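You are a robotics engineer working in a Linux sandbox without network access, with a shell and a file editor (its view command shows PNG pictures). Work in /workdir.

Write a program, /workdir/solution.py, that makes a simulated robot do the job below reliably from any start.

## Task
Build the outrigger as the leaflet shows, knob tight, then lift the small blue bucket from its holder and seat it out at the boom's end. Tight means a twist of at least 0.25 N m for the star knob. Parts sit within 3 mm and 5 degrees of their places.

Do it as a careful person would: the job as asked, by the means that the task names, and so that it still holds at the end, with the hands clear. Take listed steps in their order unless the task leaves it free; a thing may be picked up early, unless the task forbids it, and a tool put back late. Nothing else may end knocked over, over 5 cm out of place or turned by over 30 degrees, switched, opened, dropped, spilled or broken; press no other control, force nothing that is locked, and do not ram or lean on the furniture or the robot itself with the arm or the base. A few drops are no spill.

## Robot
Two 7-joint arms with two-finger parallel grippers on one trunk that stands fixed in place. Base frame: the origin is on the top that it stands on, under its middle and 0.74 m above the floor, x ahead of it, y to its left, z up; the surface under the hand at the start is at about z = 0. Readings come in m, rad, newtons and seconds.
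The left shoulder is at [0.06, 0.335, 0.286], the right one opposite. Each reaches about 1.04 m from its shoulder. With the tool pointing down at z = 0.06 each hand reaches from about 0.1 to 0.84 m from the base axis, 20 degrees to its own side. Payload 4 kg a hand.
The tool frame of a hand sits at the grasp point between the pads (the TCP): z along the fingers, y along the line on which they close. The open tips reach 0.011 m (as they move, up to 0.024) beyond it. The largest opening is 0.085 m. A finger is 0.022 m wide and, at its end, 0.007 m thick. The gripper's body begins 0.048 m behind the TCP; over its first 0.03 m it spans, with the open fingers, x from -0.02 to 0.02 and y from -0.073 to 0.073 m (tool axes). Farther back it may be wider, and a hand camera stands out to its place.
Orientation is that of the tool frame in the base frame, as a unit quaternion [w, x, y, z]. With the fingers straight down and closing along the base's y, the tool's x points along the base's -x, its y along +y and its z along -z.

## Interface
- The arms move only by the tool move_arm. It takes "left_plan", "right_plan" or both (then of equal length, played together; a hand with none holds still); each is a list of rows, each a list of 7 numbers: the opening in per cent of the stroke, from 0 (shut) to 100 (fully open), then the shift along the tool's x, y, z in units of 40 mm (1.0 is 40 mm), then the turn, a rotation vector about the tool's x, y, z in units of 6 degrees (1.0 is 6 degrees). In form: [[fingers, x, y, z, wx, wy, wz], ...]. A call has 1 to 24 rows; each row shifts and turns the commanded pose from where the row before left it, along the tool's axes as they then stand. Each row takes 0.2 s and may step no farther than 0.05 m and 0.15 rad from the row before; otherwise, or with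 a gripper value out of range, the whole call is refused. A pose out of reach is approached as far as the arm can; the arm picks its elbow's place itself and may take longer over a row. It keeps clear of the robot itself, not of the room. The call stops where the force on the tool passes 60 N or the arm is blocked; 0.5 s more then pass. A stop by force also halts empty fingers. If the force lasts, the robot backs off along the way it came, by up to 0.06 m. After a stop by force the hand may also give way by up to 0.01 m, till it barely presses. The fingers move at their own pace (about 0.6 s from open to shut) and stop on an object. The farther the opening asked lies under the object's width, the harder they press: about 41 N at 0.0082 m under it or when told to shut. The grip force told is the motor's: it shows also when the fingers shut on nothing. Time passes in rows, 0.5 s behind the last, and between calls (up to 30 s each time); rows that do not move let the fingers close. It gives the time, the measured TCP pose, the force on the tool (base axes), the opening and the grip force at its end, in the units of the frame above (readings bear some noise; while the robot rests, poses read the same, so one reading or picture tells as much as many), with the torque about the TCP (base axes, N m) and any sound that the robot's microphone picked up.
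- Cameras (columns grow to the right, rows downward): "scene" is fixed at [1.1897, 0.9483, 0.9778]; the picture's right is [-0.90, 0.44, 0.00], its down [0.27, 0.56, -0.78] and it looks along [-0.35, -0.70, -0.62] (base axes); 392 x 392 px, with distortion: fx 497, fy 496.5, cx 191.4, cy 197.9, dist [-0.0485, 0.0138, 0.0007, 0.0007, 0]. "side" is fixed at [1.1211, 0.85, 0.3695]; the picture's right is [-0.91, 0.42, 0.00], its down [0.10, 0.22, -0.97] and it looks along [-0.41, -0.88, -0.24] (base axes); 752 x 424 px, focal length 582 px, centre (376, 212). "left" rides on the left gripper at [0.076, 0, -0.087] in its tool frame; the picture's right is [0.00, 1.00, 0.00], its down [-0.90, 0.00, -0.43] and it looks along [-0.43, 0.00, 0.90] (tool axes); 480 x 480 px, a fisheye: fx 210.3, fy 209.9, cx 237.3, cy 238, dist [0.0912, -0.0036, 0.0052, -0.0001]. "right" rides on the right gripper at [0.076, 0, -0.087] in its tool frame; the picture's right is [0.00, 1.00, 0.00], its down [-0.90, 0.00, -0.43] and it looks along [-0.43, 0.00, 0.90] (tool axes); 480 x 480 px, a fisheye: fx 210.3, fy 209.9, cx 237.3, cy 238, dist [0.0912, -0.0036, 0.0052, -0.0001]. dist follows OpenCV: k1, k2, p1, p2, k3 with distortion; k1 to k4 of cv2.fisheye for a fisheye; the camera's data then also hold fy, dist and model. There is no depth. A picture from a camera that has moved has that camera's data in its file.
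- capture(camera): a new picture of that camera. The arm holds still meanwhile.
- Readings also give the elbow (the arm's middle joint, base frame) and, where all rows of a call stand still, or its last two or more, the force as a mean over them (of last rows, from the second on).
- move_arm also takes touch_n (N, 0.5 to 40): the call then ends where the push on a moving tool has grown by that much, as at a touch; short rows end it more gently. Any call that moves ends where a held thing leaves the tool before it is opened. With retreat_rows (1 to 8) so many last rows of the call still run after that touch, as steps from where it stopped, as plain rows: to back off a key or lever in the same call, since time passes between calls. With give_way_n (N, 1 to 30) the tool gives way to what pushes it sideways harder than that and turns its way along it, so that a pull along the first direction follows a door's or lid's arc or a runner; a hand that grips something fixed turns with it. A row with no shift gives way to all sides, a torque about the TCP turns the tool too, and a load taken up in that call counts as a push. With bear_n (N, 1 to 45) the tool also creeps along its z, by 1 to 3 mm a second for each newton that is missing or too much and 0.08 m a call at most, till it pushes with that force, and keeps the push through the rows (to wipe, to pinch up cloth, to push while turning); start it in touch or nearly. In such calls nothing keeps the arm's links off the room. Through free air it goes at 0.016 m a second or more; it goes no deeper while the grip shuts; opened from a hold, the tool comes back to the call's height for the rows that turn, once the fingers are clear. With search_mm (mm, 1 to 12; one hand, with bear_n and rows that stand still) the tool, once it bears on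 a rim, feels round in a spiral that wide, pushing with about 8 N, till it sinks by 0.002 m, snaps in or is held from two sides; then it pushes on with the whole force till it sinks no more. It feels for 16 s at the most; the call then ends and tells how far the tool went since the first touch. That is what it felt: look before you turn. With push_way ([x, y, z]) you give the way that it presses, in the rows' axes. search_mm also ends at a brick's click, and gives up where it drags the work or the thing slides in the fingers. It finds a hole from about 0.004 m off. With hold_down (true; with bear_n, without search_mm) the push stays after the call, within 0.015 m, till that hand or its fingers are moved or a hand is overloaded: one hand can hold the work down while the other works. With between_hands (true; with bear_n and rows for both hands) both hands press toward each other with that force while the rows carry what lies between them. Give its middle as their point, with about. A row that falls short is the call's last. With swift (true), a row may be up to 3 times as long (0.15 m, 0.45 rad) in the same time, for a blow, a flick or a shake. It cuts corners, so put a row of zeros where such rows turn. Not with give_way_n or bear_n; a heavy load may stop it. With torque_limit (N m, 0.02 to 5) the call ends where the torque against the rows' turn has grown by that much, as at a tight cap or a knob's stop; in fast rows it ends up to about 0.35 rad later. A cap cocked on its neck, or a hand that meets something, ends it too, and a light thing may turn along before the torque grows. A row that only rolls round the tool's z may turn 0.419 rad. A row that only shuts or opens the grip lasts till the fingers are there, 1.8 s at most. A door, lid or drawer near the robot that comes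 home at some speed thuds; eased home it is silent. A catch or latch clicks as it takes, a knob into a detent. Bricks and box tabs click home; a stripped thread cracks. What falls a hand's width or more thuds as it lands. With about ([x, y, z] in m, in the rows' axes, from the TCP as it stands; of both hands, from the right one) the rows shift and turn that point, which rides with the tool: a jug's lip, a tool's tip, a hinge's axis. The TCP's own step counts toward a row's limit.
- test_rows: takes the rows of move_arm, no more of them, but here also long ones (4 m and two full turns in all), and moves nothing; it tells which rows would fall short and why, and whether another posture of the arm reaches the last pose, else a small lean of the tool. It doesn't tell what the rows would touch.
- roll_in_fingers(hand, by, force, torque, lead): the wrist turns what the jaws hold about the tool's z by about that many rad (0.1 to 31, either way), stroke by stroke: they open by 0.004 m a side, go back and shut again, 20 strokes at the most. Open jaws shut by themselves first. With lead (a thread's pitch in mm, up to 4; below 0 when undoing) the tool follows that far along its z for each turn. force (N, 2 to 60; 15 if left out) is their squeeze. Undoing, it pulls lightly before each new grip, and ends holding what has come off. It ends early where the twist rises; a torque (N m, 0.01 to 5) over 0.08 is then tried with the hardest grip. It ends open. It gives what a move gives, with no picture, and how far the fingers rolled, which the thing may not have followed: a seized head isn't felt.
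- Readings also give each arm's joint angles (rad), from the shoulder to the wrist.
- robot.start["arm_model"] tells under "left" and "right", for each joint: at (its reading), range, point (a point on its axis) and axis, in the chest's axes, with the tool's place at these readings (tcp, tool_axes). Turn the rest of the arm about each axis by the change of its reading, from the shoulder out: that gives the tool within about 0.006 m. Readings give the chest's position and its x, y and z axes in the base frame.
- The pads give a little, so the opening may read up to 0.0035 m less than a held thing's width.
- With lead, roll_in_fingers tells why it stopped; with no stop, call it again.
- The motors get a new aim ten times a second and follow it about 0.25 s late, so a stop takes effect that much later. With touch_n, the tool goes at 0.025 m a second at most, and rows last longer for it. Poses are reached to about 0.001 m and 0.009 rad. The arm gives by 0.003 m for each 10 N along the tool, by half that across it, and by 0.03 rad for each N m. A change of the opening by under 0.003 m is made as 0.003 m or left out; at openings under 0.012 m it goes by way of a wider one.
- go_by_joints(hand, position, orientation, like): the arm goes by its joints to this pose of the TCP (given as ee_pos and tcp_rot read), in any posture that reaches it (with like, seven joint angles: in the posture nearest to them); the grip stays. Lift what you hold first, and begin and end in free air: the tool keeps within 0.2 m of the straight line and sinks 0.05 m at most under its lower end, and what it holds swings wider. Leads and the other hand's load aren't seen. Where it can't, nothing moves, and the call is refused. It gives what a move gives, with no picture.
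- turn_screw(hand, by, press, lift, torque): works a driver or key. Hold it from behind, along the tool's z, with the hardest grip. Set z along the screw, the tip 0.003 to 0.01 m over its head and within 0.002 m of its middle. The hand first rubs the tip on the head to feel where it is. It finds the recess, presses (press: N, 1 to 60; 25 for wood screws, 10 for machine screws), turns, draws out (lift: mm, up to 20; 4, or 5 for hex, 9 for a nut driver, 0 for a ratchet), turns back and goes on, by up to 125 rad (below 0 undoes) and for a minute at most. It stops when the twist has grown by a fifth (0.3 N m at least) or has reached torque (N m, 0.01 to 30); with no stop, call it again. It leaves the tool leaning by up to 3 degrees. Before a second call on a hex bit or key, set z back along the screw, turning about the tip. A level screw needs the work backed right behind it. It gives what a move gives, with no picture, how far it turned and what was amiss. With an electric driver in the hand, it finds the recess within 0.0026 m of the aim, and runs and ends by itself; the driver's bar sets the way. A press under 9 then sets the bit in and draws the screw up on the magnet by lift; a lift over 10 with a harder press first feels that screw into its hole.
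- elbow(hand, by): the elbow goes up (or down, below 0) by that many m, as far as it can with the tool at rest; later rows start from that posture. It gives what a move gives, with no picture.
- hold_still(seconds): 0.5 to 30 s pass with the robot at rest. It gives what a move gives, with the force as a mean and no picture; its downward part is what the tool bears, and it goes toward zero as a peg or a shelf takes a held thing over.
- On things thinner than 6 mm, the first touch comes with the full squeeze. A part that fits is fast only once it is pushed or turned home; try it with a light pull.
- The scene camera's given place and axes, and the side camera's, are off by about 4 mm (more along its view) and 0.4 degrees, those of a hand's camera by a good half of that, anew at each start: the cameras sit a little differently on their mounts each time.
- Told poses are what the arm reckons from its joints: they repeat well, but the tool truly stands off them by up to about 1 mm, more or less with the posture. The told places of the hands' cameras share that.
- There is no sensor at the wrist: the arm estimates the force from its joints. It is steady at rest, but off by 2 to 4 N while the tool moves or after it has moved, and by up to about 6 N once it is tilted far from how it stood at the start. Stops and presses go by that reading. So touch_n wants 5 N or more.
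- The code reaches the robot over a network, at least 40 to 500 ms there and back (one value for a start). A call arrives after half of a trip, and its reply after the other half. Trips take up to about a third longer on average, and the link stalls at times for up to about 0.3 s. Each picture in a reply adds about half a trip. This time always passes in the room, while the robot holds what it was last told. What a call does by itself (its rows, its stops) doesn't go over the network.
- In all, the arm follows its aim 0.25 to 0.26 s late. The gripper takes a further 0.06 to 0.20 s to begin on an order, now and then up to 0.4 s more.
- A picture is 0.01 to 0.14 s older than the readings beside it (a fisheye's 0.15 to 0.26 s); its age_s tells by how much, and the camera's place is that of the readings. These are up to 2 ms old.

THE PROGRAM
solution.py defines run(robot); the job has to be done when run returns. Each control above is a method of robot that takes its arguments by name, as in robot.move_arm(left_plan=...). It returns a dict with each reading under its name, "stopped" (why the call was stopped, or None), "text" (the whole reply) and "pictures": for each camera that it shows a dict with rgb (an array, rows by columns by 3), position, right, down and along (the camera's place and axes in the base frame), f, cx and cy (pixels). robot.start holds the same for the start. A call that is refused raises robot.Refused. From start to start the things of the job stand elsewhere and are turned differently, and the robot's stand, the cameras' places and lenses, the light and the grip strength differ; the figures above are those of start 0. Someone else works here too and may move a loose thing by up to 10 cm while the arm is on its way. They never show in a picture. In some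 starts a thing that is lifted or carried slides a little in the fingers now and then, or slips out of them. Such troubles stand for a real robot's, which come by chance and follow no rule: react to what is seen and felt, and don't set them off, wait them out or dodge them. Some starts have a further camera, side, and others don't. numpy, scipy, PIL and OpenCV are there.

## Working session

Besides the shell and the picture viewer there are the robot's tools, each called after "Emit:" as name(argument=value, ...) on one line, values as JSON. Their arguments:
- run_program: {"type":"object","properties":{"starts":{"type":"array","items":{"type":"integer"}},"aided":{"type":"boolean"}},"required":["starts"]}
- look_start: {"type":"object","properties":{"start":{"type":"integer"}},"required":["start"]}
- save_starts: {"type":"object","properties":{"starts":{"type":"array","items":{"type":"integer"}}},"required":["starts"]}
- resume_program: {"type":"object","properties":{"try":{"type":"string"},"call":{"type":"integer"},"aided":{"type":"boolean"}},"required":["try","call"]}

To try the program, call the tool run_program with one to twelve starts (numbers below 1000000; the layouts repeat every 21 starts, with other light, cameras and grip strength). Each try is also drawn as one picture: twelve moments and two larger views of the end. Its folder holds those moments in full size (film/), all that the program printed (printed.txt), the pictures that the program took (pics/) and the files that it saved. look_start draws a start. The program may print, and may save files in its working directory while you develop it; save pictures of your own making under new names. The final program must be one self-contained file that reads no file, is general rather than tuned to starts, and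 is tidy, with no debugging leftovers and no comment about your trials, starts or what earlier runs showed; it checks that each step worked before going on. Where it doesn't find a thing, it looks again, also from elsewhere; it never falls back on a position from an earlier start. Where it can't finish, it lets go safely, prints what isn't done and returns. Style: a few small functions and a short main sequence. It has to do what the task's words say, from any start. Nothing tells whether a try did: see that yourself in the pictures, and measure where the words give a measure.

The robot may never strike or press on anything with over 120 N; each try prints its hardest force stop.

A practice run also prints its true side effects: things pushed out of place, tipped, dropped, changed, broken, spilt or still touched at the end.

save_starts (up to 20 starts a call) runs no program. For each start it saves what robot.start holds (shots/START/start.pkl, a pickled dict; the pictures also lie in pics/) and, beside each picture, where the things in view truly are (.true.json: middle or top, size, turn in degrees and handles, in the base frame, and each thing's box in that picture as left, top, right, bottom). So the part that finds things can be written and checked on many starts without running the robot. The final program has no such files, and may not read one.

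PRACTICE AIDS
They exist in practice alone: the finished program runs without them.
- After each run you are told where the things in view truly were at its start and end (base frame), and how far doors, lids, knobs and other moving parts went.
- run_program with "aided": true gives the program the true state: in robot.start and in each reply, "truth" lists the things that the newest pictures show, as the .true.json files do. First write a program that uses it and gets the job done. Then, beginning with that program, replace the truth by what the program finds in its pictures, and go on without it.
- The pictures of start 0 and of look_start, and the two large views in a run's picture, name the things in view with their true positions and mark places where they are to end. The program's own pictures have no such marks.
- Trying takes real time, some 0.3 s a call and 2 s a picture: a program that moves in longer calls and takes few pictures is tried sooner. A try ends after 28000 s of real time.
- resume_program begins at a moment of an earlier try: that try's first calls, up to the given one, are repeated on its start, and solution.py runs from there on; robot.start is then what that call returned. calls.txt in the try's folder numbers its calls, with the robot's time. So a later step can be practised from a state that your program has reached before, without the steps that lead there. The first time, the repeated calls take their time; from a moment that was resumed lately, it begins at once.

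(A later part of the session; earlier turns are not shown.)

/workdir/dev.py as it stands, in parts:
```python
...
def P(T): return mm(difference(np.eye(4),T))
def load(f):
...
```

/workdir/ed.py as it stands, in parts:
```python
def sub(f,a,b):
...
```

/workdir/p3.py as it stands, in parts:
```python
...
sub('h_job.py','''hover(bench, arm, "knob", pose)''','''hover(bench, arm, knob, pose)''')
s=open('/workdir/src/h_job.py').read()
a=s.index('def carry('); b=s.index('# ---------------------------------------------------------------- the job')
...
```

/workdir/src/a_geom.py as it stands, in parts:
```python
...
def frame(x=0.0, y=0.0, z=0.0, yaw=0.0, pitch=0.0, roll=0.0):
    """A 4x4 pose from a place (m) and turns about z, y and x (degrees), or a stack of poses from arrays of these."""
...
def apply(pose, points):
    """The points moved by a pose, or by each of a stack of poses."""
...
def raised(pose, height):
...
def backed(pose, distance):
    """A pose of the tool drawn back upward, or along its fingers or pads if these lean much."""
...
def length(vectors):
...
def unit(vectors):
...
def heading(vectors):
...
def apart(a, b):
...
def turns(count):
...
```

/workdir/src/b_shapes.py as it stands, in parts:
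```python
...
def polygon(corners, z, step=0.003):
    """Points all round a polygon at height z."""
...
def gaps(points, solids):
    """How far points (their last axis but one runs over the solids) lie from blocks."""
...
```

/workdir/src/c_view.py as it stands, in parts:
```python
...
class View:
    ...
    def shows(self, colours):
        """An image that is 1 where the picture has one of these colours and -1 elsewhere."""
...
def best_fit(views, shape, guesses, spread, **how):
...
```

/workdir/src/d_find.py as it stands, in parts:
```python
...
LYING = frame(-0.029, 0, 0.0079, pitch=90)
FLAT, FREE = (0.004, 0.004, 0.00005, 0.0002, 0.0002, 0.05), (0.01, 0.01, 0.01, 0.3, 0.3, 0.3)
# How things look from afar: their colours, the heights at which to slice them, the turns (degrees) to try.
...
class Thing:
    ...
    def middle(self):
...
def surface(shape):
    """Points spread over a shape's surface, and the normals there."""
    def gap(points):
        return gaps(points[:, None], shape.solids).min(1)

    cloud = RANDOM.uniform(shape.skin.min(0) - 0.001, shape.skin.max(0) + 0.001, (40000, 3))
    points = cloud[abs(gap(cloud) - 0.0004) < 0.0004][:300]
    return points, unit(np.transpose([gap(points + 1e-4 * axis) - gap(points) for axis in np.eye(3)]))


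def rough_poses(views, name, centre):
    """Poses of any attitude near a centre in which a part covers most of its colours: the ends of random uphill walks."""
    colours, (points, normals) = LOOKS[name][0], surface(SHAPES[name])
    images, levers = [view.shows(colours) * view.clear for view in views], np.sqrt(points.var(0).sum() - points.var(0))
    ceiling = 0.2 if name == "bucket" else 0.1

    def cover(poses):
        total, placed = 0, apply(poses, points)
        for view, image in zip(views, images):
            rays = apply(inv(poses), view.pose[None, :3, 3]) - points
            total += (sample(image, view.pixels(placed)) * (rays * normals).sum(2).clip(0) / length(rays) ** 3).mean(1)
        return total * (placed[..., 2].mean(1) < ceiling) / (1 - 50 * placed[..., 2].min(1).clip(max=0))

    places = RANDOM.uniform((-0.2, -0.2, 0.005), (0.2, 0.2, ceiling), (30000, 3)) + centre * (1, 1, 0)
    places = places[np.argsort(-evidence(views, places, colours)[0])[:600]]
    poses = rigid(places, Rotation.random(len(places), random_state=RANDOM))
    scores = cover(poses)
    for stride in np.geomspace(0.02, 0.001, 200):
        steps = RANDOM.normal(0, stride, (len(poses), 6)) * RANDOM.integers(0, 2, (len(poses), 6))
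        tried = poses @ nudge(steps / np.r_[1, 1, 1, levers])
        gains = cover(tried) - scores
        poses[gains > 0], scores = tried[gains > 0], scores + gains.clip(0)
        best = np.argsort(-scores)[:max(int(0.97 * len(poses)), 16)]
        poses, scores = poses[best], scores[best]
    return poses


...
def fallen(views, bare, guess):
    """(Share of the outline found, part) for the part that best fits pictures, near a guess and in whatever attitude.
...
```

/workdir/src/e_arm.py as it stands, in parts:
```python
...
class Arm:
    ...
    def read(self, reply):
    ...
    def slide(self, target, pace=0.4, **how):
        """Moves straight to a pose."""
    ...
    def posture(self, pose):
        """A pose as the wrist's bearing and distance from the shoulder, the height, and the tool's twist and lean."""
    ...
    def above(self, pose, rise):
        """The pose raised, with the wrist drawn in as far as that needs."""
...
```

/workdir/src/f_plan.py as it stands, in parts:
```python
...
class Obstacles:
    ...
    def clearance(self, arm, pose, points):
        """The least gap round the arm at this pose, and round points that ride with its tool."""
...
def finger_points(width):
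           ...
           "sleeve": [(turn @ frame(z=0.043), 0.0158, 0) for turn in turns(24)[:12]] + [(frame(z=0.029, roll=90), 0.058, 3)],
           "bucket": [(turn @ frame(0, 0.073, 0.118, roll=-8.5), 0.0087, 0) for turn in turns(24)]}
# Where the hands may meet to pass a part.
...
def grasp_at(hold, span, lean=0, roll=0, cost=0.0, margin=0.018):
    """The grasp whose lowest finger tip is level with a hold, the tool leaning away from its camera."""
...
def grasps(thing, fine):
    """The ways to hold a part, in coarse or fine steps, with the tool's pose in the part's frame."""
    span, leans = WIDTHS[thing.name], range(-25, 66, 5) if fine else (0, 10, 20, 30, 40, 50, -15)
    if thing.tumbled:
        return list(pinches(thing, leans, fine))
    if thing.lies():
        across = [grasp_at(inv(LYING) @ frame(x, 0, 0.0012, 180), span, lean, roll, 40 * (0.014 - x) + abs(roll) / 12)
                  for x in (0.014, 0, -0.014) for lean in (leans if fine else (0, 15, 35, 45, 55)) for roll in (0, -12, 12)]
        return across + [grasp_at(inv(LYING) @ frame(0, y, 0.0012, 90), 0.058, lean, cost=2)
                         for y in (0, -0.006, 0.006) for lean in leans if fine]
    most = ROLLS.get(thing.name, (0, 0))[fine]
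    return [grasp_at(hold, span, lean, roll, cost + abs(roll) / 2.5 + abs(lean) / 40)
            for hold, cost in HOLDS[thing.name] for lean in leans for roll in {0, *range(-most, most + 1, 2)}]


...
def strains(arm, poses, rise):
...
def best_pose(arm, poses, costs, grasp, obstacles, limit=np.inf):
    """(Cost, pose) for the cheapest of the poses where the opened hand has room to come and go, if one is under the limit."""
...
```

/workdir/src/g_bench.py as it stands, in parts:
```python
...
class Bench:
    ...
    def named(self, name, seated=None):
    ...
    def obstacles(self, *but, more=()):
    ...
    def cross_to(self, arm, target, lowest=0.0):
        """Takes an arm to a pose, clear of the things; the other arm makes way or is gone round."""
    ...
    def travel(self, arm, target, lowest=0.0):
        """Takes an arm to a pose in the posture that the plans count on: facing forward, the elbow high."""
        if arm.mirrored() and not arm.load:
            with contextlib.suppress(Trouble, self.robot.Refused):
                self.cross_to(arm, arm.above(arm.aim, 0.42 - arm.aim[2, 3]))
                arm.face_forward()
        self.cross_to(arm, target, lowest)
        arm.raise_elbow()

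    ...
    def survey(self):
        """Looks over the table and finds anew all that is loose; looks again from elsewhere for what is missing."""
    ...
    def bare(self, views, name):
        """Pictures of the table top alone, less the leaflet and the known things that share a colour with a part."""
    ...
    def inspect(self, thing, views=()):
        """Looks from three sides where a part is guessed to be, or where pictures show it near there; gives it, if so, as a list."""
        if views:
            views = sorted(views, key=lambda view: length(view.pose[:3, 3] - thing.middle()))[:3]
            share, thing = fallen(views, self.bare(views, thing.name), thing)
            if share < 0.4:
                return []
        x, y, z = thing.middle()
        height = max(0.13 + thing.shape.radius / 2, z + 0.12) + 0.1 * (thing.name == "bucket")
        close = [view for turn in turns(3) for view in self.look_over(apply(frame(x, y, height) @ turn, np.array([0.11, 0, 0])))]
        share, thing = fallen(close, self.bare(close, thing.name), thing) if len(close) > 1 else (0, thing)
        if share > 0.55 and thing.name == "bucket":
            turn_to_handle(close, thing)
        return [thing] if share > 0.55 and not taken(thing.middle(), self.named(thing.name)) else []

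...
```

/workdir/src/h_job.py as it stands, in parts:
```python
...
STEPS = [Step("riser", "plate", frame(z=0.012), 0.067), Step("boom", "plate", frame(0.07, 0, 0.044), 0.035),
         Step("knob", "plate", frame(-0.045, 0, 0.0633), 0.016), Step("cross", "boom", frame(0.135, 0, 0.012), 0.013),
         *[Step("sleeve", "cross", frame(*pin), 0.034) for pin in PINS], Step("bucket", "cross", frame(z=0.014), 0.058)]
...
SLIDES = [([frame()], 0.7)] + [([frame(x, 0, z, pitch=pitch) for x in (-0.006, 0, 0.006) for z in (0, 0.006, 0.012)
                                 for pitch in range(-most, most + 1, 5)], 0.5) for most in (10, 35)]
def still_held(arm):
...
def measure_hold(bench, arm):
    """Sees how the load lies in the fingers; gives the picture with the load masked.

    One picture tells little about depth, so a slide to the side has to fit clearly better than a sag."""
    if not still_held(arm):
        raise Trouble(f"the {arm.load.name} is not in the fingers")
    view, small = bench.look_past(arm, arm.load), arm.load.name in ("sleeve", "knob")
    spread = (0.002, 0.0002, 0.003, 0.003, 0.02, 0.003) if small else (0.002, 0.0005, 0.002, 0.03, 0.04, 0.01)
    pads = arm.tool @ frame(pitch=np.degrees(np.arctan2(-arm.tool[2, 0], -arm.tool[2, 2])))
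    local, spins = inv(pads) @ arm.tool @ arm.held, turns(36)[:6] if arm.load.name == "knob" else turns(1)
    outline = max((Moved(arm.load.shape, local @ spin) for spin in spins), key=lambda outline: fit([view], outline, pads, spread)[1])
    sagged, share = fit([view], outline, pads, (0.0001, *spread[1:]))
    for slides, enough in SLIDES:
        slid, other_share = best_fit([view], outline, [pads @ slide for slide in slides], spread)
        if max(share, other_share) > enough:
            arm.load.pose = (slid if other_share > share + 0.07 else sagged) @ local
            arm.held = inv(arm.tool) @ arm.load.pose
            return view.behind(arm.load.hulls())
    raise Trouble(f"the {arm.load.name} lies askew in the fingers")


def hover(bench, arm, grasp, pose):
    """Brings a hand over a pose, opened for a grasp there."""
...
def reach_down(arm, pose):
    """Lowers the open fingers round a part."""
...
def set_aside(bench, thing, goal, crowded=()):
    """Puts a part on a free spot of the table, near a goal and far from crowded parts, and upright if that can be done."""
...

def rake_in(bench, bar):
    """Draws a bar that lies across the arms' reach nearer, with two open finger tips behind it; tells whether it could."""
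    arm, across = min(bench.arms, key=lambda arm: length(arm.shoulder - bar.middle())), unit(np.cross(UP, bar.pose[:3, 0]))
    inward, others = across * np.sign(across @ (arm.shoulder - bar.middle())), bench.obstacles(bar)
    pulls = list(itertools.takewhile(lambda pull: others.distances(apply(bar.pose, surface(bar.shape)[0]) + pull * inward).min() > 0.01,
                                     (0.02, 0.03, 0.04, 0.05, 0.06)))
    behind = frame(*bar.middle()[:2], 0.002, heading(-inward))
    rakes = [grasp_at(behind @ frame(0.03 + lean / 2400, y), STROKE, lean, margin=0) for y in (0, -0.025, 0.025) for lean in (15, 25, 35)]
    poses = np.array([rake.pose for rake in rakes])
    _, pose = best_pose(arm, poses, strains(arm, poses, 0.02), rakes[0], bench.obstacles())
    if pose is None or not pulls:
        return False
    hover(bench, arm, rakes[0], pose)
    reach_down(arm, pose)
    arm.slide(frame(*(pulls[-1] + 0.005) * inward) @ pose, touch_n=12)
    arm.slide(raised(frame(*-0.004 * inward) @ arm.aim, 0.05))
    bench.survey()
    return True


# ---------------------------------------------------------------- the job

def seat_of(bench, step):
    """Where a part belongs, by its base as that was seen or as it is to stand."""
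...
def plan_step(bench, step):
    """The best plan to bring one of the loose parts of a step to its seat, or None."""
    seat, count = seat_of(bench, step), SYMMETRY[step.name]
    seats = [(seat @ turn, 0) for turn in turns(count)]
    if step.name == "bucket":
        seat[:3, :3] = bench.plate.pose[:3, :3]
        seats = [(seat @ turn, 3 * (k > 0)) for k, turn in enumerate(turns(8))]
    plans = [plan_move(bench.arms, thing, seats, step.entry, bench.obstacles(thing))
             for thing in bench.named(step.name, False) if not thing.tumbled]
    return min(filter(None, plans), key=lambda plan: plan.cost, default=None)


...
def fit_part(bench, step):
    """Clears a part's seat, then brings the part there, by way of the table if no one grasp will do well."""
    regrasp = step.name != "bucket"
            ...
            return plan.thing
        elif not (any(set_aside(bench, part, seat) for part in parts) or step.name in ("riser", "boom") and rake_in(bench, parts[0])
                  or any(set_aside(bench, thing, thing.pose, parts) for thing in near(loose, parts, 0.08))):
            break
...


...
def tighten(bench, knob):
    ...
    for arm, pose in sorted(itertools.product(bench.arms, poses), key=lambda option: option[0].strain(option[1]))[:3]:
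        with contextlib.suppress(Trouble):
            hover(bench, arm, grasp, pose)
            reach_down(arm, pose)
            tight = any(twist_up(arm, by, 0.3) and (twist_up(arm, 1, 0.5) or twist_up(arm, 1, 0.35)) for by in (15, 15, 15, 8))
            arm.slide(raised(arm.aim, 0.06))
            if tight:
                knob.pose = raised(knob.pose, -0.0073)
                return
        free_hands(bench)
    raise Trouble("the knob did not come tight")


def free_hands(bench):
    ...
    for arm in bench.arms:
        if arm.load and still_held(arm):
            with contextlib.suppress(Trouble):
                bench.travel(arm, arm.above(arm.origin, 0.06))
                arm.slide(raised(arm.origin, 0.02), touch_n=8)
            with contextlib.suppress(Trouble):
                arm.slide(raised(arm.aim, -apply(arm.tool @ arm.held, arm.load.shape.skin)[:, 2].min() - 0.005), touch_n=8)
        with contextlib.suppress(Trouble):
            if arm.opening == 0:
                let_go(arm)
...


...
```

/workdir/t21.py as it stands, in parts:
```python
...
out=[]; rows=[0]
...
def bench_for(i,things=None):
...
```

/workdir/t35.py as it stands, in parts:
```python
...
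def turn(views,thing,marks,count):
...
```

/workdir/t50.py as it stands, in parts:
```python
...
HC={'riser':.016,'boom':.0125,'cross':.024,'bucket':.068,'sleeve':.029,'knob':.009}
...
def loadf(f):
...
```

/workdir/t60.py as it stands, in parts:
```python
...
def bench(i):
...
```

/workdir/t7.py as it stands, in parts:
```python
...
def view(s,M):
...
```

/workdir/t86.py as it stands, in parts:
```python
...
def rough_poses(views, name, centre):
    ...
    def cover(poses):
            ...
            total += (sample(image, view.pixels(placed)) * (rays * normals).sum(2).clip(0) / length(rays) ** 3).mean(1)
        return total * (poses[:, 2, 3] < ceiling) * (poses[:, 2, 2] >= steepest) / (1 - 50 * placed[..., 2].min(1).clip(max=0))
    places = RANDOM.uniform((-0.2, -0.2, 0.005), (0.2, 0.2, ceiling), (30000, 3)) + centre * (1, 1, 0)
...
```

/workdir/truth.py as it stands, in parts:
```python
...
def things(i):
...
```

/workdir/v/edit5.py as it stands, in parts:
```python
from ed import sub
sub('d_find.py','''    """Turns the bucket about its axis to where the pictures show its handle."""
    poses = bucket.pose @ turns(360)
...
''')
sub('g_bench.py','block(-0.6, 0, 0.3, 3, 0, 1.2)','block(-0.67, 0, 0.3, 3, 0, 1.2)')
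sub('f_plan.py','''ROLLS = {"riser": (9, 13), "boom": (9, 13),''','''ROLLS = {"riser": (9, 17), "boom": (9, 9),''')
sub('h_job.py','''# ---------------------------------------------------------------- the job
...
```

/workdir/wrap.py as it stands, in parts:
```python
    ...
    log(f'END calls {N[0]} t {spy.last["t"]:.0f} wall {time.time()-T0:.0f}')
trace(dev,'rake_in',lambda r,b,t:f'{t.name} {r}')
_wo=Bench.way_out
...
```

```bash
cd /workdir && for d in runs/0{27,28,29,30,33,38,40}_*; do [ -f $d/log.txt ] || continue; python3 - $d <<'EOF'
import sys,re
d=sys.argv[1]; L=open(d+'/log.txt').read().split('\n'); cur=None; ev=[]
for l in L:
    m=re.match(r'plan_step (\w+) (left|right)',l)
    if m: cur=m.group(1)
    if l.startswith('fit_part TROUBLE') and re.search('left the tool|not in the fingers|askew|not on its seat',l): ev.append(cur+':'+l[17:].split()[-1])
ok=any('=== bucket DONE' in l for l in L)
print(d[5:],'OK' if ok else 'FAIL',ev)
EOF
done > v/stat.txt; wc -l v/stat.txt; grep -v "OK \[\]" v/stat.txt | cut -c1-130; cat t49.py | head -50
```

```text
60 v/stat.txt
028_start10 FAIL []
028_start14 OK ['knob:tool']
029_start15 FAIL ['riser:tool']
029_start16 OK ['riser:tool']
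029_start17 FAIL ['riser:tool']
030_start126 FAIL []
030_start130 FAIL []
030_start131 FAIL []
030_start137 FAIL []
030_start145 FAIL []
030_start147 FAIL []
030_start151 FAIL []
030_start152 FAIL []
030_start158 FAIL []
030_start166 FAIL []
030_start172 FAIL []
030_start187 FAIL []
033_start1011 FAIL []
033_start1015 FAIL []
033_start1020 OK ['boom:fingers', 'sleeve:tool']
033_start1028 FAIL ['boom:tool']
038_start1021 FAIL []
038_start1025 OK ['knob:tool']
038_start2023 OK ['knob:tool', 'sleeve:tool', 'sleeve:seat']
038_start2057 OK ['boom:fingers', 'sleeve:tool']
040_start4001 OK ['sleeve:tool', 'bucket:tool']
040_start4002 OK ['sleeve:tool']
040_start4003 OK ['cross:fingers']
040_start4005 FAIL ['riser:tool', 'riser:tool']
040_start4006 FAIL ['riser:tool', 'riser:fingers', 'bucket:fingers']
040_start4009 FAIL ['sleeve:seat']
# planner stress: one part fallen over somewhere on the bare table near its way
from t21 import *
import t21
LAST=[None]
_pd=dev.put_down
def pd(b,plan,*a):
    LAST[0]=plan.arm.load; _pd(b,plan,*a)
dev.put_down=pd
def inspect(b,g,views=()):
    name=g.name
    t=Thing(name,LAST[0].pose); t.tumbled=t.pose[2,2]<.99; return [t]
Bench.inspect=inspect
_ho=dev.hand_over
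def ho(b,g,t):
    out.append(f"HAND {g.arm.posture(g.place).round(2)[[0,1,2,3,4,5]].tolist()} {t.arm.posture(t.pick).round(2).tolist()} at {g.place[:3,3].round(2)} place t{np.degrees(np.arccos(-t.place[2,2])):.0f}".replace('.0,',','))
    _ho(b,g,t)
dev.hand_over=ho
ATT={'riser':[(0,90)],'boom':[(-2.6,180),(0,90)],'knob':[(0,180),(90,0)],'cross':[(0,180)],'bucket':[(84,0)]}
CASES=[(n,a) for n in ATT for a in ATT[n]]
def case(seed):
    rng=np.random.default_rng(seed); i=seed%21; name,(pitch,roll)=CASES[(seed//21+seed)%len(CASES)]
    t0=time.time(); out.clear(); b=bench_for(i); k=[s.name for s in STEPS].index(name)
    for st in STEPS[:k]:
        p=b.named(st.name,False)[0]; p.pose=seat_of(b,st); p.seated=True
    t=b.named(name)[0]; home=t.pose[:3,3].copy(); seat=seat_of(b,STEPS[k])[:3,3]
    for _ in range(999):
        t.pose=frame(yaw=rng.uniform(0,360),pitch=pitch,roll=roll); sk=apply(t.pose,t.shape.skin)
        c=home+rng.uniform(0,1)*(seat-home)+rng.normal(0,.05,3); t.pose=frame(c[0],c[1],-sk[:,2].min())@t.pose; t.tumbled=True
        if b.obstacles(t).distances(apply(t.pose,t.shape.skin)*(1,1,0)+(0,0,.002)).min()>.004 and b.obstacles(t).distances(apply(t.pose,t.shape.skin)).min()>.004: break
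    out.append(f'{name} {pitch},{roll} at {P(inv(b.plate.pose)@t.pose)[:2].round()}'); ok=True
    try: fit_part(b,STEPS[k])
    except Trouble as e: out.append('FAIL '+str(e)); ok=False
    print('ok ' if ok else 'BAD',seed,' | '.join(out),f'({time.time()-t0:.0f}s)',flush=True)
if __name__=='__main__':
    for s in (range(int(sys.argv[1]),int(sys.argv[2])) if len(sys.argv)==3 else map(int,sys.argv[2:])): case(s)
```

```bash
cd /workdir && cat ed.py && cat > v/edit90.py <<'EOF'
from ed import sub
sub('src/h_job.py','''    sagged, share = fit([view], outline, pads, (0.0001, *spread[1:]))
    for slides, enough in SLIDES:
        slid, other_share = best_fit([view], outline, [pads @ slide for slide in slides], spread)
        if max(share, other_share) > enough:
            arm.load.pose = (slid if other_share > share + 0.07 else sagged) @ local
''','''    pose, share = fit([view], outline, pads, (0.0001, *spread[1:]))
    for slides, enough in SLIDES:
        slid, other_share = best_fit([view], outline, [pads @ slide for slide in slides], spread)
        if other_share > share + 0.07 + 8 * apart(slid, pose):
            pose, share = slid, other_share
        if share > enough:
            arm.load.pose = pose @ local
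''')
sub('src/h_job.py','''so a slide to the side has to fit clearly better than a sag."""''','''so the farther a slide, the more clearly it has to fit better than a sag."""''')
sub('src/h_job.py','''        if arm.load and still_held(arm):
            with contextlib.suppress(Trouble):
                bench.travel(arm, arm.above(arm.origin, 0.06))
                arm.slide(raised(arm.origin, 0.02), touch_n=8)
            with contextlib.suppress(Trouble):
                arm.slide(raised(arm.aim, -apply(arm.tool @ arm.held, arm.load.shape.skin)[:, 2].min() - 0.005), touch_n=8)
        with contextlib.suppress(Trouble):
''','''        with contextlib.suppress(Trouble):
            if still_held(arm) and length((arm.aim - arm.origin)[:2, 3]) > 0.01:
                bench.travel(arm, arm.above(arm.origin, 0.06))
                arm.slide(raised(arm.origin, 0.02), touch_n=8)
        with contextlib.suppress(Trouble):
            if still_held(arm):
                arm.slide(raised(arm.aim, -apply(arm.tool @ arm.held, arm.load.shape.skin)[:, 2].min() - 0.005), touch_n=8)
        with contextlib.suppress(Trouble):
''')
EOF
grep -n "still_held" src/*.py
```

```text
def sub(f,a,b):
    f='/workdir/src/'+f; s=open(f).read(); assert s.count(a)==1,(f,s.count(a),a); open(f,'w').write(s.replace(a,b))
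src/h_job.py:13:def still_held(arm):
src/h_job.py:21:    if not still_held(arm):
src/h_job.py:63:    if not still_held(arm):
src/h_job.py:76:    if not still_held(giver):
src/h_job.py:83:    leaver = giver if still_held(taker) else taker
src/h_job.py:103:        if height_over(arm, seat) < home or not still_held(arm):
src/h_job.py:294:        if arm.load and still_held(arm):
```

```bash
cd /workdir && sed -i "s#'src/h_job.py'#'h_job.py'#" v/edit90.py && sed -i 's/            if still_held(arm) and length/            if arm.load and still_held(arm) and length/; s/^            if still_held(arm):$/            if arm.load and still_held(arm):/' v/edit90.py && cat >> v/edit90.py <<'EOF'
sub('d_find.py','(0.004, 0.004, 0.00005, 0.0002, 0.0002, 0.05)','(0.004, 0.004, 1e-6, 1e-6, 1e-6, 0.05)')
sub('g_bench.py','''                self.cross_to(arm, arm.above(arm.aim, 0.42 - arm.aim[2, 3]))
''','''                self.cross_to(arm, arm.pose((arm.posture(arm.aim)[0], 0.33, 0.42, 0, 0, 0)))
''')
sub('g_bench.py','''        """Takes an arm to a pose in the posture that the plans count on: facing forward, the elbow high."""''',
'''        """Takes an arm to a pose in the posture that the plans count on: facing forward, the elbow high.

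        It turns to face forward with its upper arm upright, where that sweeps the least room."""''')
sub('g_bench.py','''        share, thing = fallen(close, self.bare(close, thing.name), thing) if len(close) > 1 else (0, thing)
''','''        close = [*close, *views][:3]
        share, thing = fallen(close, self.bare(close, thing.name), thing) if len(close) > 1 else (0, thing)
''')
sub('d_find.py','''    """Points spread over a shape's surface, and the normals there."""
    def gap(points):
        return gaps(points[:, None], shape.solids).min(1)

    cloud = RANDOM.uniform(shape.skin.min(0) - 0.001, shape.skin.max(0) + 0.001, (40000, 3))
    points = cloud[abs(gap(cloud) - 0.0004) < 0.0004][:300]
    return points,''','''    """Points spread evenly over a shape's surface, and normals there as long as the area that they stand for."""
    def gap(points):
        return gaps(points[:, None], shape.solids).min(1)

    if shape is SHAPES["bucket"]:
        profile = apply(frame(roll=90), polygon([(0, 0), (0.055, 0), (0.078, 0.135), (0, 0.135)], 0, 0.012))
        points, normals = (profile[1:] + profile[:-1]) / 2, np.cross((0, 1, 0), np.diff(profile, axis=0))
        return np.vstack(apply(turns(16), points)), np.vstack(apply(turns(16), normals * points[:, :1]))
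    cloud = RANDOM.uniform(shape.skin.min(0) - 0.001, shape.skin.max(0) + 0.001, (100000, 3))
    cloud, points, distances = cloud[abs(gap(cloud) - 0.0004) < 0.0004], np.zeros((0, 3)), np.inf
    while len(points) < 300:
        points = np.vstack([points, cloud[np.argmax(distances)]])
        distances = np.minimum(distances, length(cloud - points[-1]))
    return points,''')
sub('d_find.py','''    images, levers = [view.shows(colours) * view.clear for view in views], np.sqrt(points.var(0).sum() - points.var(0))
    ceiling = 0.2 if name == "bucket" else 0.1
''','''    images, middle = [view.shows(colours) * view.clear for view in views], points.mean(0)
    points, levers = points - middle, np.sqrt(points.var(0).sum() - points.var(0))
    ceiling, steepest = (0.2, -0.3) if name == "bucket" else (0.1, -1)
''')
sub('d_find.py','''total * (placed[..., 2].mean(1) < ceiling) / (1''','''total * (poses[:, 2, 3] < ceiling) * (poses[:, 2, 2] >= steepest) / (1''')
sub('d_find.py','''        poses, scores = poses[best], scores[best]
    return poses
''','''        poses, scores = poses[best], scores[best]
    return poses @ frame(*-middle)
''')
EOF
PYTHONPATH=. python3 v/edit90.py && python3 -c "
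from dev import *
p,n=surface(SHAPES['bucket']); print(p.shape,p.mean(0),(n*(p-[0,0,.07])).sum(1)[:36]*1e6)
for k in WIDTHS:
    t=time.time(); p,n=surface(SHAPES[k]); print(k,len(np.unique(p,axis=0)),p.mean(0)*1000,round(time.time()-t,1))
"; python3 t81.py sleeve,knob,bucket,riser,boom,cross | cut -c1-120 | tail -32
```

```text
(512, 3) [0.   0.   0.07] [ 4.24 12.71 21.18 29.65 38.11 46.03 47.75 49.47 51.19 52.9  54.62 56.34 58.06 59.77 61.49 63.21 60.42 49.43 38.45 27.46 16.48  5.49  0.    0.    0.    0.    0.    0.    0.    0.    0.    0.    4.24
 12.71 21.18 29.65]
riser 300 [ 1.51 -0.11 15.66] 0.1
boom 300 [2.5  0.03 6.36] 0.1
knob 300 [-0.13 -0.05  9.  ] 0.1
cross 300 [-1.96 -0.32  9.86] 0.1
sleeve 300 [ 0.06  0.   29.39] 0.1
bucket 512 [ 0.    0.   71.53] 0.0
   030_start187/hold23.pkl knob [nan nan nan] lean 0.0 before err [ 3.1 -1.8  0. ]
   032_start217/hold91.pkl sleeve [-2.6  0.1  2.1] lean 60.0 before err [-6.7  0.4 -0.5]
   032_start238/hold11.pkl boom [-1.   2.  -0.8] lean 16.0 before err [-1.8  1.6  0.1]
   032_start238/hold44.pkl sleeve [-2.1  1.1 -0.8] lean 0.0 before err [-1.9  1.2  0.4]
   032_start238/hold49.pkl sleeve [-1.2  1.9 -1.3] lean 10.0 before err [-1.2  1.8 -0.5]
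   032_start246/hold37.pkl sleeve [-2.4  0.7 -3.8] lean 0.0 before err [-0.2  0.7 -0.3]
   033_start1027/hold38.pkl sleeve [  1.8  -1.8 -13. ] lean 27.0 before err [  1.7  -1.6 -12.2]
   038_start1028/hold15.pkl boom [ 0.2  2.1 -1.5] lean 0.0 before err [ 0.2  2.1 -1.6]
   038_start2023/hold63.pkl sleeve [-1.2 -3.2  0.7] lean 60.0 before err [-1.1 -3.2  0.6]
   040_start4000/hold32.pkl sleeve [-2.7 -0.7 -3.5] lean 1.0 before err [-2.6 -0.7 -3.5]
995 nan 1 rms [0.54 0.58 0.91] xy>1.5 44
41.569612979888916
```

```bash
cd /workdir && PYTHONPATH=. python3 - <<'EOF'
from ed import sub
sub('h_job.py','        if share > enough:','        if max(share, other_share) > enough:')
EOF
A="runs/040_*/fallen*.pkl"; (for k in 0 1; do timeout 570 python3 t50.py $k 'runs/040_*/fallen*.pkl' 'runs/038_start[12]0[0-1]*/fallen*.pkl' 'runs/038_start20[2-9]*/fallen*.pkl' 'runs/033_*/fallen*.pkl' > v/new$k.txt & done; wait); cat > cmpf.py <<'EOF'
import re,sys
def rd(p):
    D={}
    for k in '01':
        for l in open(f'v/{p}{k}.txt'):
            m=re.search(r'share ([\d.]+).*err (-?\d+)',l); D[l.split()[0]]=(l.split()[1],float(m.group(1)),int(m.group(2)),l.split('z ')[-1].strip())
    return D
a,b=rd(sys.argv[1]),rd(sys.argv[2]); K=[k for k in a if k in b]
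print(len(a),len(b),'good old',sum(a[k][2]<5 for k in K),'good new',sum(b[k][2]<5 for k in K))
for k in K:
    if (a[k][2]<5)!=(b[k][2]<5): print(k,a[k],b[k])
EOF
python3 cmpf.py base new
```

```text
146 146 good old 127 good new 126
040_start4006/fallen69 ('bucket', 0.18, 32, '62 tilt 51 T true 41 3s') ('bucket', 0.83, 1, '66 tilt 41 T true 41 4s')
040_start4009/fallen63 ('sleeve', 0.5, 1, '8 tilt 90 T true 90 3s') ('sleeve', 0.63, 25, '30 tilt 98 T true 90 3s')
033_start1011/fallen47 ('boom', 1.05, 1, '6 tilt 0 up true 0 3s') ('boom', 0.98, 70, '70 tilt 17 T true 0 3s')
040_start4006/fallen68 ('bucket', 0.65, 123, '185 tilt 50 T true 41 3s') ('bucket', 0.87, 1, '66 tilt 41 T true 41 4s')
040_start4009/fallen85 ('sleeve', 0.61, 0, '8 tilt 90 T true 90 3s') ('sleeve', 0.42, 264, '83 tilt 93 T true 90 3s')
```

```bash
cd /workdir && cat > t87.py <<'EOF'
import sys,glob
src=sys.argv[1]
import dev
if src!='src':
    for f in sorted(glob.glob(f'/workdir/{src}/[a-d]_*.py')): exec(compile(open(f).read(), f, 'exec'),dev.__dict__)
from t50 import *
for f in sys.argv[2:]:
    b,V,g,tr,old=loadf(f); B=b.bare(V,g.name); E=[]
    for s in range(8):
        dev.RANDOM=np.random.default_rng(s); dev.surface.cache_clear()
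        sh,x=dev.fallen(V,B,g); E.append(round(length(apply(x.pose,np.array([0,0,HC[g.name]]))-tr[0]['centre'])*1000))
    print(src,f[5:],E,flush=True)
EOF
F="runs/033_start1011/fallen47.pkl runs/040_start4009/fallen63.pkl runs/040_start4009/fallen85.pkl"; (python3 t87.py src $F & python3 t87.py old/src_040 $F; wait); cat v/new?.txt | awk '$11>=5' | cut -c1-120
```

```text
old/src_040 033_start1011/fallen47.pkl [1, 75, 1, 1, 71, 1, 1, 1]
src 033_start1011/fallen47.pkl [1, 64, 64, 1, 1, 1, 1, 79]
old/src_040 040_start4009/fallen63.pkl [27, 10, 25, 1, 25, 1, 245, 25]
src 040_start4009/fallen63.pkl [27, 25, 26, 27, 25, 26, 26, 27]
old/src_040 040_start4009/fallen85.pkl [0, 0, 238, 237, 242, 0, 0, 233]
src 040_start4009/fallen85.pkl [236, 0, 235, 0, 0, 0, 0, 251]
040_start4005/fallen101 sleeve from 133 share 0.43 ev 0.63 0.65 err 112 z 8 tilt 90 T true 90 4s
040_start4005/fallen103 sleeve from 107 share 0.42 ev 0.61 0.63 err 112 z 8 tilt 90 T true 90 4s
040_start4005/fallen26 sleeve from 77 share 0.52 ev 0.38 -0.08 err 83 z 8 tilt 90 T true 0 3s
040_start4005/fallen30 sleeve from 77 share 0.22 ev 0.88 -0.02 err 47 z 8 tilt 90 T true 0 3s
040_start4005/fallen95 sleeve from 133 share 0.45 ev 0.93 0.93 err 106 z 11 tilt 88 T true 90 4s
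040_start4005/fallen97 sleeve from 107 share 0.55 ev 0.51 0.51 err 111 z 8 tilt 90 T true 90 4s
040_start4009/fallen56 sleeve from 44 share 0.45 ev 0.67 0.71 err 178 z 86 tilt 91 T true 0 3s
040_start4009/fallen63 sleeve from 1 share 0.63 ev 0.03 0.19 err 25 z 30 tilt 98 T true 90 3s
040_start4009/fallen80 sleeve from 44 share 0.60 ev -0.07 0.15 err 101 z 8 tilt 90 T true 0 3s
033_start1011/fallen47 boom from 117 share 0.98 ev 0.26 0.26 err 70 z 70 tilt 17 T true 0 3s
040_start4005/fallen102 sleeve from 112 share 0.37 ev 0.26 0.27 err 116 z 8 tilt 90 T true 90 4s
040_start4005/fallen104 sleeve from 112 share 0.38 ev 0.34 0.34 err 115 z 8 tilt 90 T true 90 4s
040_start4005/fallen27 sleeve from 81 share 0.22 ev -0.09 0.00 err 267 z 77 tilt 85 T true 0 3s
040_start4005/fallen59 cross from 9 share 0.52 ev 0.33 0.35 err 5 z 12 tilt 6 T true 0 4s
040_start4005/fallen96 sleeve from 111 share 0.23 ev 0.85 0.82 err 106 z 8 tilt 90 T true 90 4s
040_start4005/fallen98 sleeve from 111 share 0.24 ev 0.86 0.86 err 106 z 8 tilt 90 T true 90 3s
040_start4009/fallen50 sleeve from 44 share 0.40 ev 0.92 0.83 err 232 z 67 tilt 97 T true 0 3s
040_start4009/fallen74 sleeve from 44 share 0.44 ev 0.86 0.86 err 210 z 82 tilt 88 T true 0 3s
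040_start4009/fallen85 sleeve from 1 share 0.42 ev 0.88 0.87 err 264 z 83 tilt 93 T true 90 3s
040_start4009/fallen91 sleeve from 43 share 0.44 ev 0.87 0.85 err 210 z 83 tilt 89 T true 0 3s
```

```bash
cd /workdir && cat t21.py; cat all21.sh; grep -l "rake_in\|lying" t*.py
```

```text
# the whole program's motions on true layouts, with no robot and no pictures
from sv import *
import dev
class R:
    class Refused(Exception): pass
out=[]; rows=[0]
def fplay(s,poses,**how):
    for p in poses:
        if not s.reaches(p) and length(s.links(p)[2]-s.shoulder)>0.733: out.append('UNREACH')
    tw=s.posture_now()[3]
    for p in poses: t=s.posture(p)[3]; tw=t+360*round((tw-t)/360)
    rows[0]+=len(poses)+5
    s.tool=s.aim=poses[-1]; s.stopped=''; s.joints=[s.winding*np.radians(s.posture(s.tool)[0]),.4,0,0,0,0,s.winding*np.radians(tw)]; s.elbow=s.links(s.tool)[1]
    s.width=s.opening*STROKE/100
    if s.opening==0: s.width=s.span
    if s.load: s.load.pose=s.tool@s.held
CUR=[None]
_route=dev.route
def route(arm,*a,**k):
    t=time.time(); p=_route(arm,*a,**k)
    if arm.load and len(a)>3 and a[3] is not None:
        d=min(length((q@arm.held)[:2,3]-a[3]) for q in p)
        if d<.115: out.append(f'OVER{d:.3f}')
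    if time.time()-t>1.5: out.append(f'slow{time.time()-t:.0f}')
    return p
dev.route=route
Arm.play=fplay; Arm.mirrored=lambda s:False; Arm.raise_elbow=lambda s:None
class V:
    def behind(s,h): return s
Arm.look=lambda s,p=None:V(); Thing.refit=lambda s,*a,**k:1.0
Bench.look_past=lambda b,a,t:V(); dev.measure_hold=lambda b,a:V(); dev.twist_up=lambda *a:True; dev.camera_mount=lambda p:CAMERA_MOUNT
dev.evidence=lambda v,p,c:np.ones(p.shape[:-1])
_carry=dev.carry
def carry(bench,plan,entry,base=None):
    a=plan.arm; tilt=np.degrees(np.arccos(min(1,-plan.pick[2,2]))); CUR[0]=plan.thing
    out.append(f"{plan.thing.name[:4]}{'' if base else '>TABLE'}:{a.side[0]} c{plan.cost:.1f}"+(f" t{tilt:.0f}" if tilt>9 else '')+(f" r{abs(np.degrees(np.arcsin(plan.pick[2,1]))):.0f}" if abs(plan.pick[2,1])>.01 and plan.thing.name!='bucket' else ''))
    _carry(bench,plan,entry,base)
dev.carry=carry
_settle=dev.settle
def settle(b,t):
    _pm=dev.plan_move; L=[]
    def pm(*a,**k):
        p=_pm(*a,**k); L.append(p); return p
    dev.plan_move=pm; r=_settle(b,t); dev.plan_move=_pm; p=L[-1]
    out.append('NOSETTLE' if not p else f"settle:{p.arm.side[0]} c{p.cost:.1f} t{np.degrees(np.arccos(min(1,-p.pick[2,2]))):.0f} r{abs(np.degrees(np.arcsin(p.pick[2,1]))):.0f}")
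    return r
dev.settle=settle
_rake=dev.rake_in
def rake(b,t):
    P0=[]; _sl=Arm.slide
    def sl(a,target,*x,**k): P0.append(target); _sl(a,target,*x,**k)
    Arm.slide=sl; Bench.survey=lambda b:None
    try: r=_rake(b,t)
    finally: Arm.slide=_sl
    if r:
        d=(P0[2]-P0[1])[:3,3]; t.pose=frame(*d*(1-.005/length(d)))@t.pose; gap=Obstacles([t]).distances(apply(P0[2],finger_points(STROKE))).min()
        out.append(f'RAKE {length(d)*1000:.0f} t{np.degrees(np.arccos(-P0[1][2,2])):.0f} gap{gap*1000:.1f}')
    else: out.append('norake')
    return r
dev.rake_in=rake
def bench_for(i,things=None):
    r=R(); r.start=start(i); b=Bench(r); b.plate=Thing('plate',PL[i%21]); b.plate.seated=True
    b.fixtures.append(Thing("limits", b.plate.pose, LIMITS))
    b.things=[b.plate]
    n=sum(len(b.look_over(apply(b.plate.pose,np.array(s)))) for s in STATIONS[0])
    if n<5: out.append(f'views {n}')
    b.things=[b.plate]+(things or true_things(i if i<42 else i%21))
    if not b.named('holder'): b.things.append(Thing('holder',raised(b.named('bucket')[0].pose,-.014)))
    return b
def whole(i,things=None):
    t0=time.time(); out.clear(); rows[0]=0; b=bench_for(i,things); ok=True
    try:
        for st in STEPS:
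            p=fit_part(b,st)
            if st.name=='knob': tighten(b,p)
    except Trouble as e: out.append('FAIL '+str(e)); ok=False
    return ok,f"{i} "+' | '.join(out)+f' ({time.time()-t0:.0f}s, {rows[0]} rows)',b
if __name__=='__main__':
    for i in map(int,sys.argv[1:]): print(whole(i)[1],flush=True)
(python3 t21.py 0 1 2 3 4 5 6 7 8 9 10 > v/o1.txt 2>&1 &  python3 t21.py 11 12 13 14 15 16 17 18 19 20 > v/o2.txt 2>&1; wait); cat v/o1.txt v/o2.txt
t14.py
t21.py
```

```bash
cd /workdir && cat > v/edit91.py <<'EOF'
from ed import sub
import re
s=open('src/h_job.py').read()
a=s.index('def rake_in('); b=s.index('# ---------------------------------------------------------------- the job')
s=s[:a]+'''def ways_to_rake(bench, part):
    """The level shifts along and across a part that bring it into the open or within reach, the best first."""
    others, skin = bench.obstacles(part), apply(part.pose, surface(part.shape)[0])

    def is_clear(shift):
        return others.distances(skin + shift).min() > min(0.01, others.distances(skin).min() / 2)

    def freedom(shift):
        reach = min(length(arm.shoulder - part.middle() - shift) for arm in bench.arms)
        return min(others.distances(part.middle() + [shift + 0.06 * UP])[0], 0.08) - max(reach - 0.6, 0)

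    ways = (frame(yaw=heading(part.pose[:3, 2 if part.name == "sleeve" else 0])) @ turns(4))[:, :3, 0]
    shifts = [shift for way in ways for shift in list(itertools.takewhile(is_clear, np.linspace(0.02 * way, 0.06 * way, 5)))[-1:]]
    return sorted((shift for shift in shifts if freedom(shift) > freedom(0 * UP) + 0.005), key=freedom, reverse=True)


def rake(bench, part):
    """Draws a part that no hand can grip to a better place, with two finger tips behind it; tells whether it could."""
    for shift, arm in itertools.product(ways_to_rake(bench, part), bench.arms):
        behind = frame(*part.middle()[:2], 0.002, heading(-shift))
        back, wide, _ = apply(inv(behind) @ part.pose, part.shape.skin).max(0)
        rakes = [grasp_at(behind @ frame(back + gap, y * wide), min(wide, STROKE), lean, cost=100 * gap + abs(y), margin=0)
                 for gap in (0.014, 0.019, 0.024, 0.03) for y in (0, -0.2, 0.2) for lean in range(0, 61, 10)]
        poses, stroke = np.array([way.pose for way in rakes]), frame(*shift + 0.005 * unit(shift))
        costs = strains(arm, poses, 0.02) + strains(arm, stroke @ poses, 0.02) + [way.cost for way in rakes]
        costs[[bench.obstacles(part).clearance(arm, stroke @ pose, finger_points(rakes[0].wide)) < 0.003 for pose in poses]] = np.inf
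        _, pose = best_pose(arm, poses, costs, rakes[0], bench.obstacles())
        if pose is not None:
            hover(bench, arm, rakes[0], pose)
            reach_down(arm, pose)
            arm.slide(stroke @ pose, touch_n=12)
            arm.slide(backed(frame(*-0.004 * unit(shift)) @ arm.aim, 0.05))
            bench.survey()
            return True
    return False


'''+s[b:]
open('src/h_job.py','w').write(s)
sub('h_job.py','''        elif not (any(set_aside(bench, part, seat) for part in parts) or step.name in ("riser", "boom") and rake_in(bench, parts[0])
''','''        elif not (any(set_aside(bench, part, seat) for part in parts) or step.name != "bucket" and rake(bench, parts[0])
''')
sub('h_job.py','''    if thing.tumbled:
        bench.things.remove''','''    if thing.tumbled and not base:
        bench.things.remove''')
sub('h_job.py','''for thing in bench.named(step.name, False) if not thing.tumbled]''','''for thing in bench.named(step.name, False) if step.name == "bucket" or not thing.tumbled]''')
sub('f_plan.py','''0.0087, 0) for turn in turns(24)]}''','''0.0087, 0) for turn in turns(24) if abs(turn[0, 0]) > 0.3]}''')
EOF
PYTHONPATH=. python3 v/edit91.py && sed -i 's/dev.rake_in/dev.rake/g' t21.py && sed -i "s/'rake_in'/'rake'/" wrap.py && cat > t88.py <<'EOF'
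# planner stress: a sleeve or the knob lying near/under the work
from t49 import *
def case(seed):
    rng=np.random.default_rng(seed); i=seed%21; name='sleeve' if seed%4 else 'knob'
    t0=time.time(); out.clear(); b=bench_for(i); k=[s.name for s in STEPS].index(name)+(rng.integers(4) if name=='sleeve' else 0)
    for st in STEPS[:k]:
        p=b.named(st.name,False)[0]; p.pose=seat_of(b,st); p.seated=True
    t=b.named(name,False)[0]; b.things=[x for x in b.things if x.name!=name or x.seated or x is t]
    for _ in range(999):
        c=apply(b.plate.pose,np.array([.205 if name=='sleeve' else .13,0,0]))+rng.normal(0,.05,3)
        t.pose=frame(c[0],c[1],0,rng.uniform(0,360))@(LYING if name=='sleeve' else np.eye(4))
        if b.obstacles(t).distances(apply(t.pose,surface(t.shape)[0])).min()>.001: break
    out.append(f'{name} at {P(inv(b.plate.pose)@frame(*t.middle()))[:2].round()}'); ok=True
    try: fit_part(b,STEPS[k])
    except Trouble as e: out.append('FAIL '+str(e)); ok=False
    print('ok ' if ok else 'BAD',seed,' | '.join(out),f'({time.time()-t0:.0f}s)',flush=True)
if __name__=='__main__':
    for s in (range(int(sys.argv[1]),int(sys.argv[2])) if len(sys.argv)==3 else map(int,sys.argv[2:])): case(s)
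EOF
(timeout 500 python3 t88.py 0 42 > v/o1.txt 2>&1 & timeout 500 python3 t88.py 42 84 > v/o2.txt 2>&1; wait); cat v/o1.txt v/o2.txt | cut -c1-3 | sort | uniq -c; cat v/o1.txt v/o2.txt | grep -i "rake\|BAD\|Error" | cut -c1-200
```

```text
     40 BAD
     44 ok 
BAD 2 sleeve at [209.  33.] | norake | FAIL there is no way to bring the sleeve to its seat (3s)
BAD 4 knob at [147.  29.] | norake | FAIL there is no way to bring the knob to its seat (34s)
BAD 5 sleeve at [149.  38.] | norake | FAIL there is no way to bring the sleeve to its seat (2s)
BAD 7 sleeve at [191. -15.] | norake | FAIL there is no way to bring the sleeve to its seat (3s)
BAD 10 sleeve at [169. -39.] | norake | FAIL there is no way to bring the sleeve to its seat (2s)
BAD 14 sleeve at [162. -45.] | norake | FAIL there is no way to bring the sleeve to its seat (3s)
BAD 15 sleeve at [244. -72.] | slee>TABLE:r c4.5 t50 | FAIL there is no clear way for the right arm (3s)
BAD 17 sleeve at [178. -17.] | norake | FAIL there is no way to bring the sleeve to its seat (3s)
BAD 18 sleeve at [187. -46.] | norake | FAIL there is no way to bring the sleeve to its seat (3s)
BAD 22 sleeve at [201.  89.] | norake | FAIL there is no way to bring the sleeve to its seat (3s)
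BAD 23 sleeve at [195.  -6.] | norake | FAIL there is no way to bring the sleeve to its seat (2s)
BAD 25 sleeve at [186.  19.] | norake | FAIL there is no way to bring the sleeve to its seat (3s)
BAD 26 sleeve at [187.  13.] | norake | FAIL there is no way to bring the sleeve to its seat (2s)
BAD 29 sleeve at [201.  -8.] | norake | FAIL there is no way to bring the sleeve to its seat (1s)
BAD 30 sleeve at [144.   8.] | norake | FAIL there is no way to bring the sleeve to its seat (3s)
BAD 31 sleeve at [218.  30.] | norake | FAIL there is no way to bring the sleeve to its seat (3s)
BAD 33 sleeve at [246.  -1.] | norake | FAIL there is no way to bring the sleeve to its seat (3s)
BAD 38 sleeve at [218.  -7.] | norake | FAIL there is no way to bring the sleeve to its seat (3s)
BAD 39 sleeve at [214. -15.] | norake | FAIL there is no way to bring the sleeve to its seat (3s)
BAD 41 sleeve at [205. -13.] | norake | FAIL there is no way to bring the sleeve to its seat (3s)
BAD 43 sleeve at [160.  -3.] | norake | FAIL there is no way to bring the sleeve to its seat (3s)
BAD 45 sleeve at [212.  31.] | norake | FAIL there is no way to bring the sleeve to its seat (3s)
BAD 46 sleeve at [152. -33.] | norake | FAIL there is no way to bring the sleeve to its seat (2s)
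BAD 49 sleeve at [217. -69.] | norake | FAIL there is no way to bring the sleeve to its seat (3s)
BAD 50 sleeve at [212.  41.] | norake | FAIL there is no way to bring the sleeve to its seat (2s)
BAD 51 sleeve at [230.  19.] | norake | FAIL there is no way to bring the sleeve to its seat (3s)
BAD 53 sleeve at [265.  -3.] | norake | FAIL there is no way to bring the sleeve to its seat (3s)
BAD 54 sleeve at [256. -37.] | norake | FAIL there is no way to bring the sleeve to its seat (3s)
BAD 56 knob at [171.  19.] | norake | slee>TABLE:r c0.0 | norake | FAIL there is no way to bring the knob to its seat (60s)
BAD 61 sleeve at [172.   7.] | norake | FAIL there is no way to bring the sleeve to its seat (2s)
BAD 62 sleeve at [181.  74.] | slee:l c2.3 t35 | FAIL there is no clear way for the left arm (9s)
BAD 64 knob at [142.  25.] | norake | slee>TABLE:l c0.0 | norake | FAIL there is no way to bring the knob to its seat (57s)
BAD 66 sleeve at [180.  27.] | norake | FAIL there is no way to bring the sleeve to its seat (3s)
BAD 67 sleeve at [200.   3.] | norake | FAIL there is no way to bring the sleeve to its seat (2s)
BAD 71 sleeve at [219. -22.] | norake | FAIL there is no way to bring the sleeve to its seat (2s)
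BAD 73 sleeve at [244. -19.] | norake | FAIL there is no way to bring the sleeve to its seat (2s)
BAD 78 sleeve at [225. -19.] | slee:r c3.5 t55 | FAIL there is no clear way for the right arm (23s)
BAD 79 sleeve at [245.  12.] | norake | FAIL there is no way to bring the sleeve to its seat (3s)
ok  80 knob at [144. -43.] | norake | cros>TABLE:l c0.0 | knob:r c2.4 t10 (21s)
BAD 81 sleeve at [169. -39.] | norake | FAIL there is no way to bring the sleeve to its seat (2s)
BAD 83 sleeve at [203.  21.] | slee:r c3.0 t65 | FAIL there is no clear way for the right arm (3s)
```

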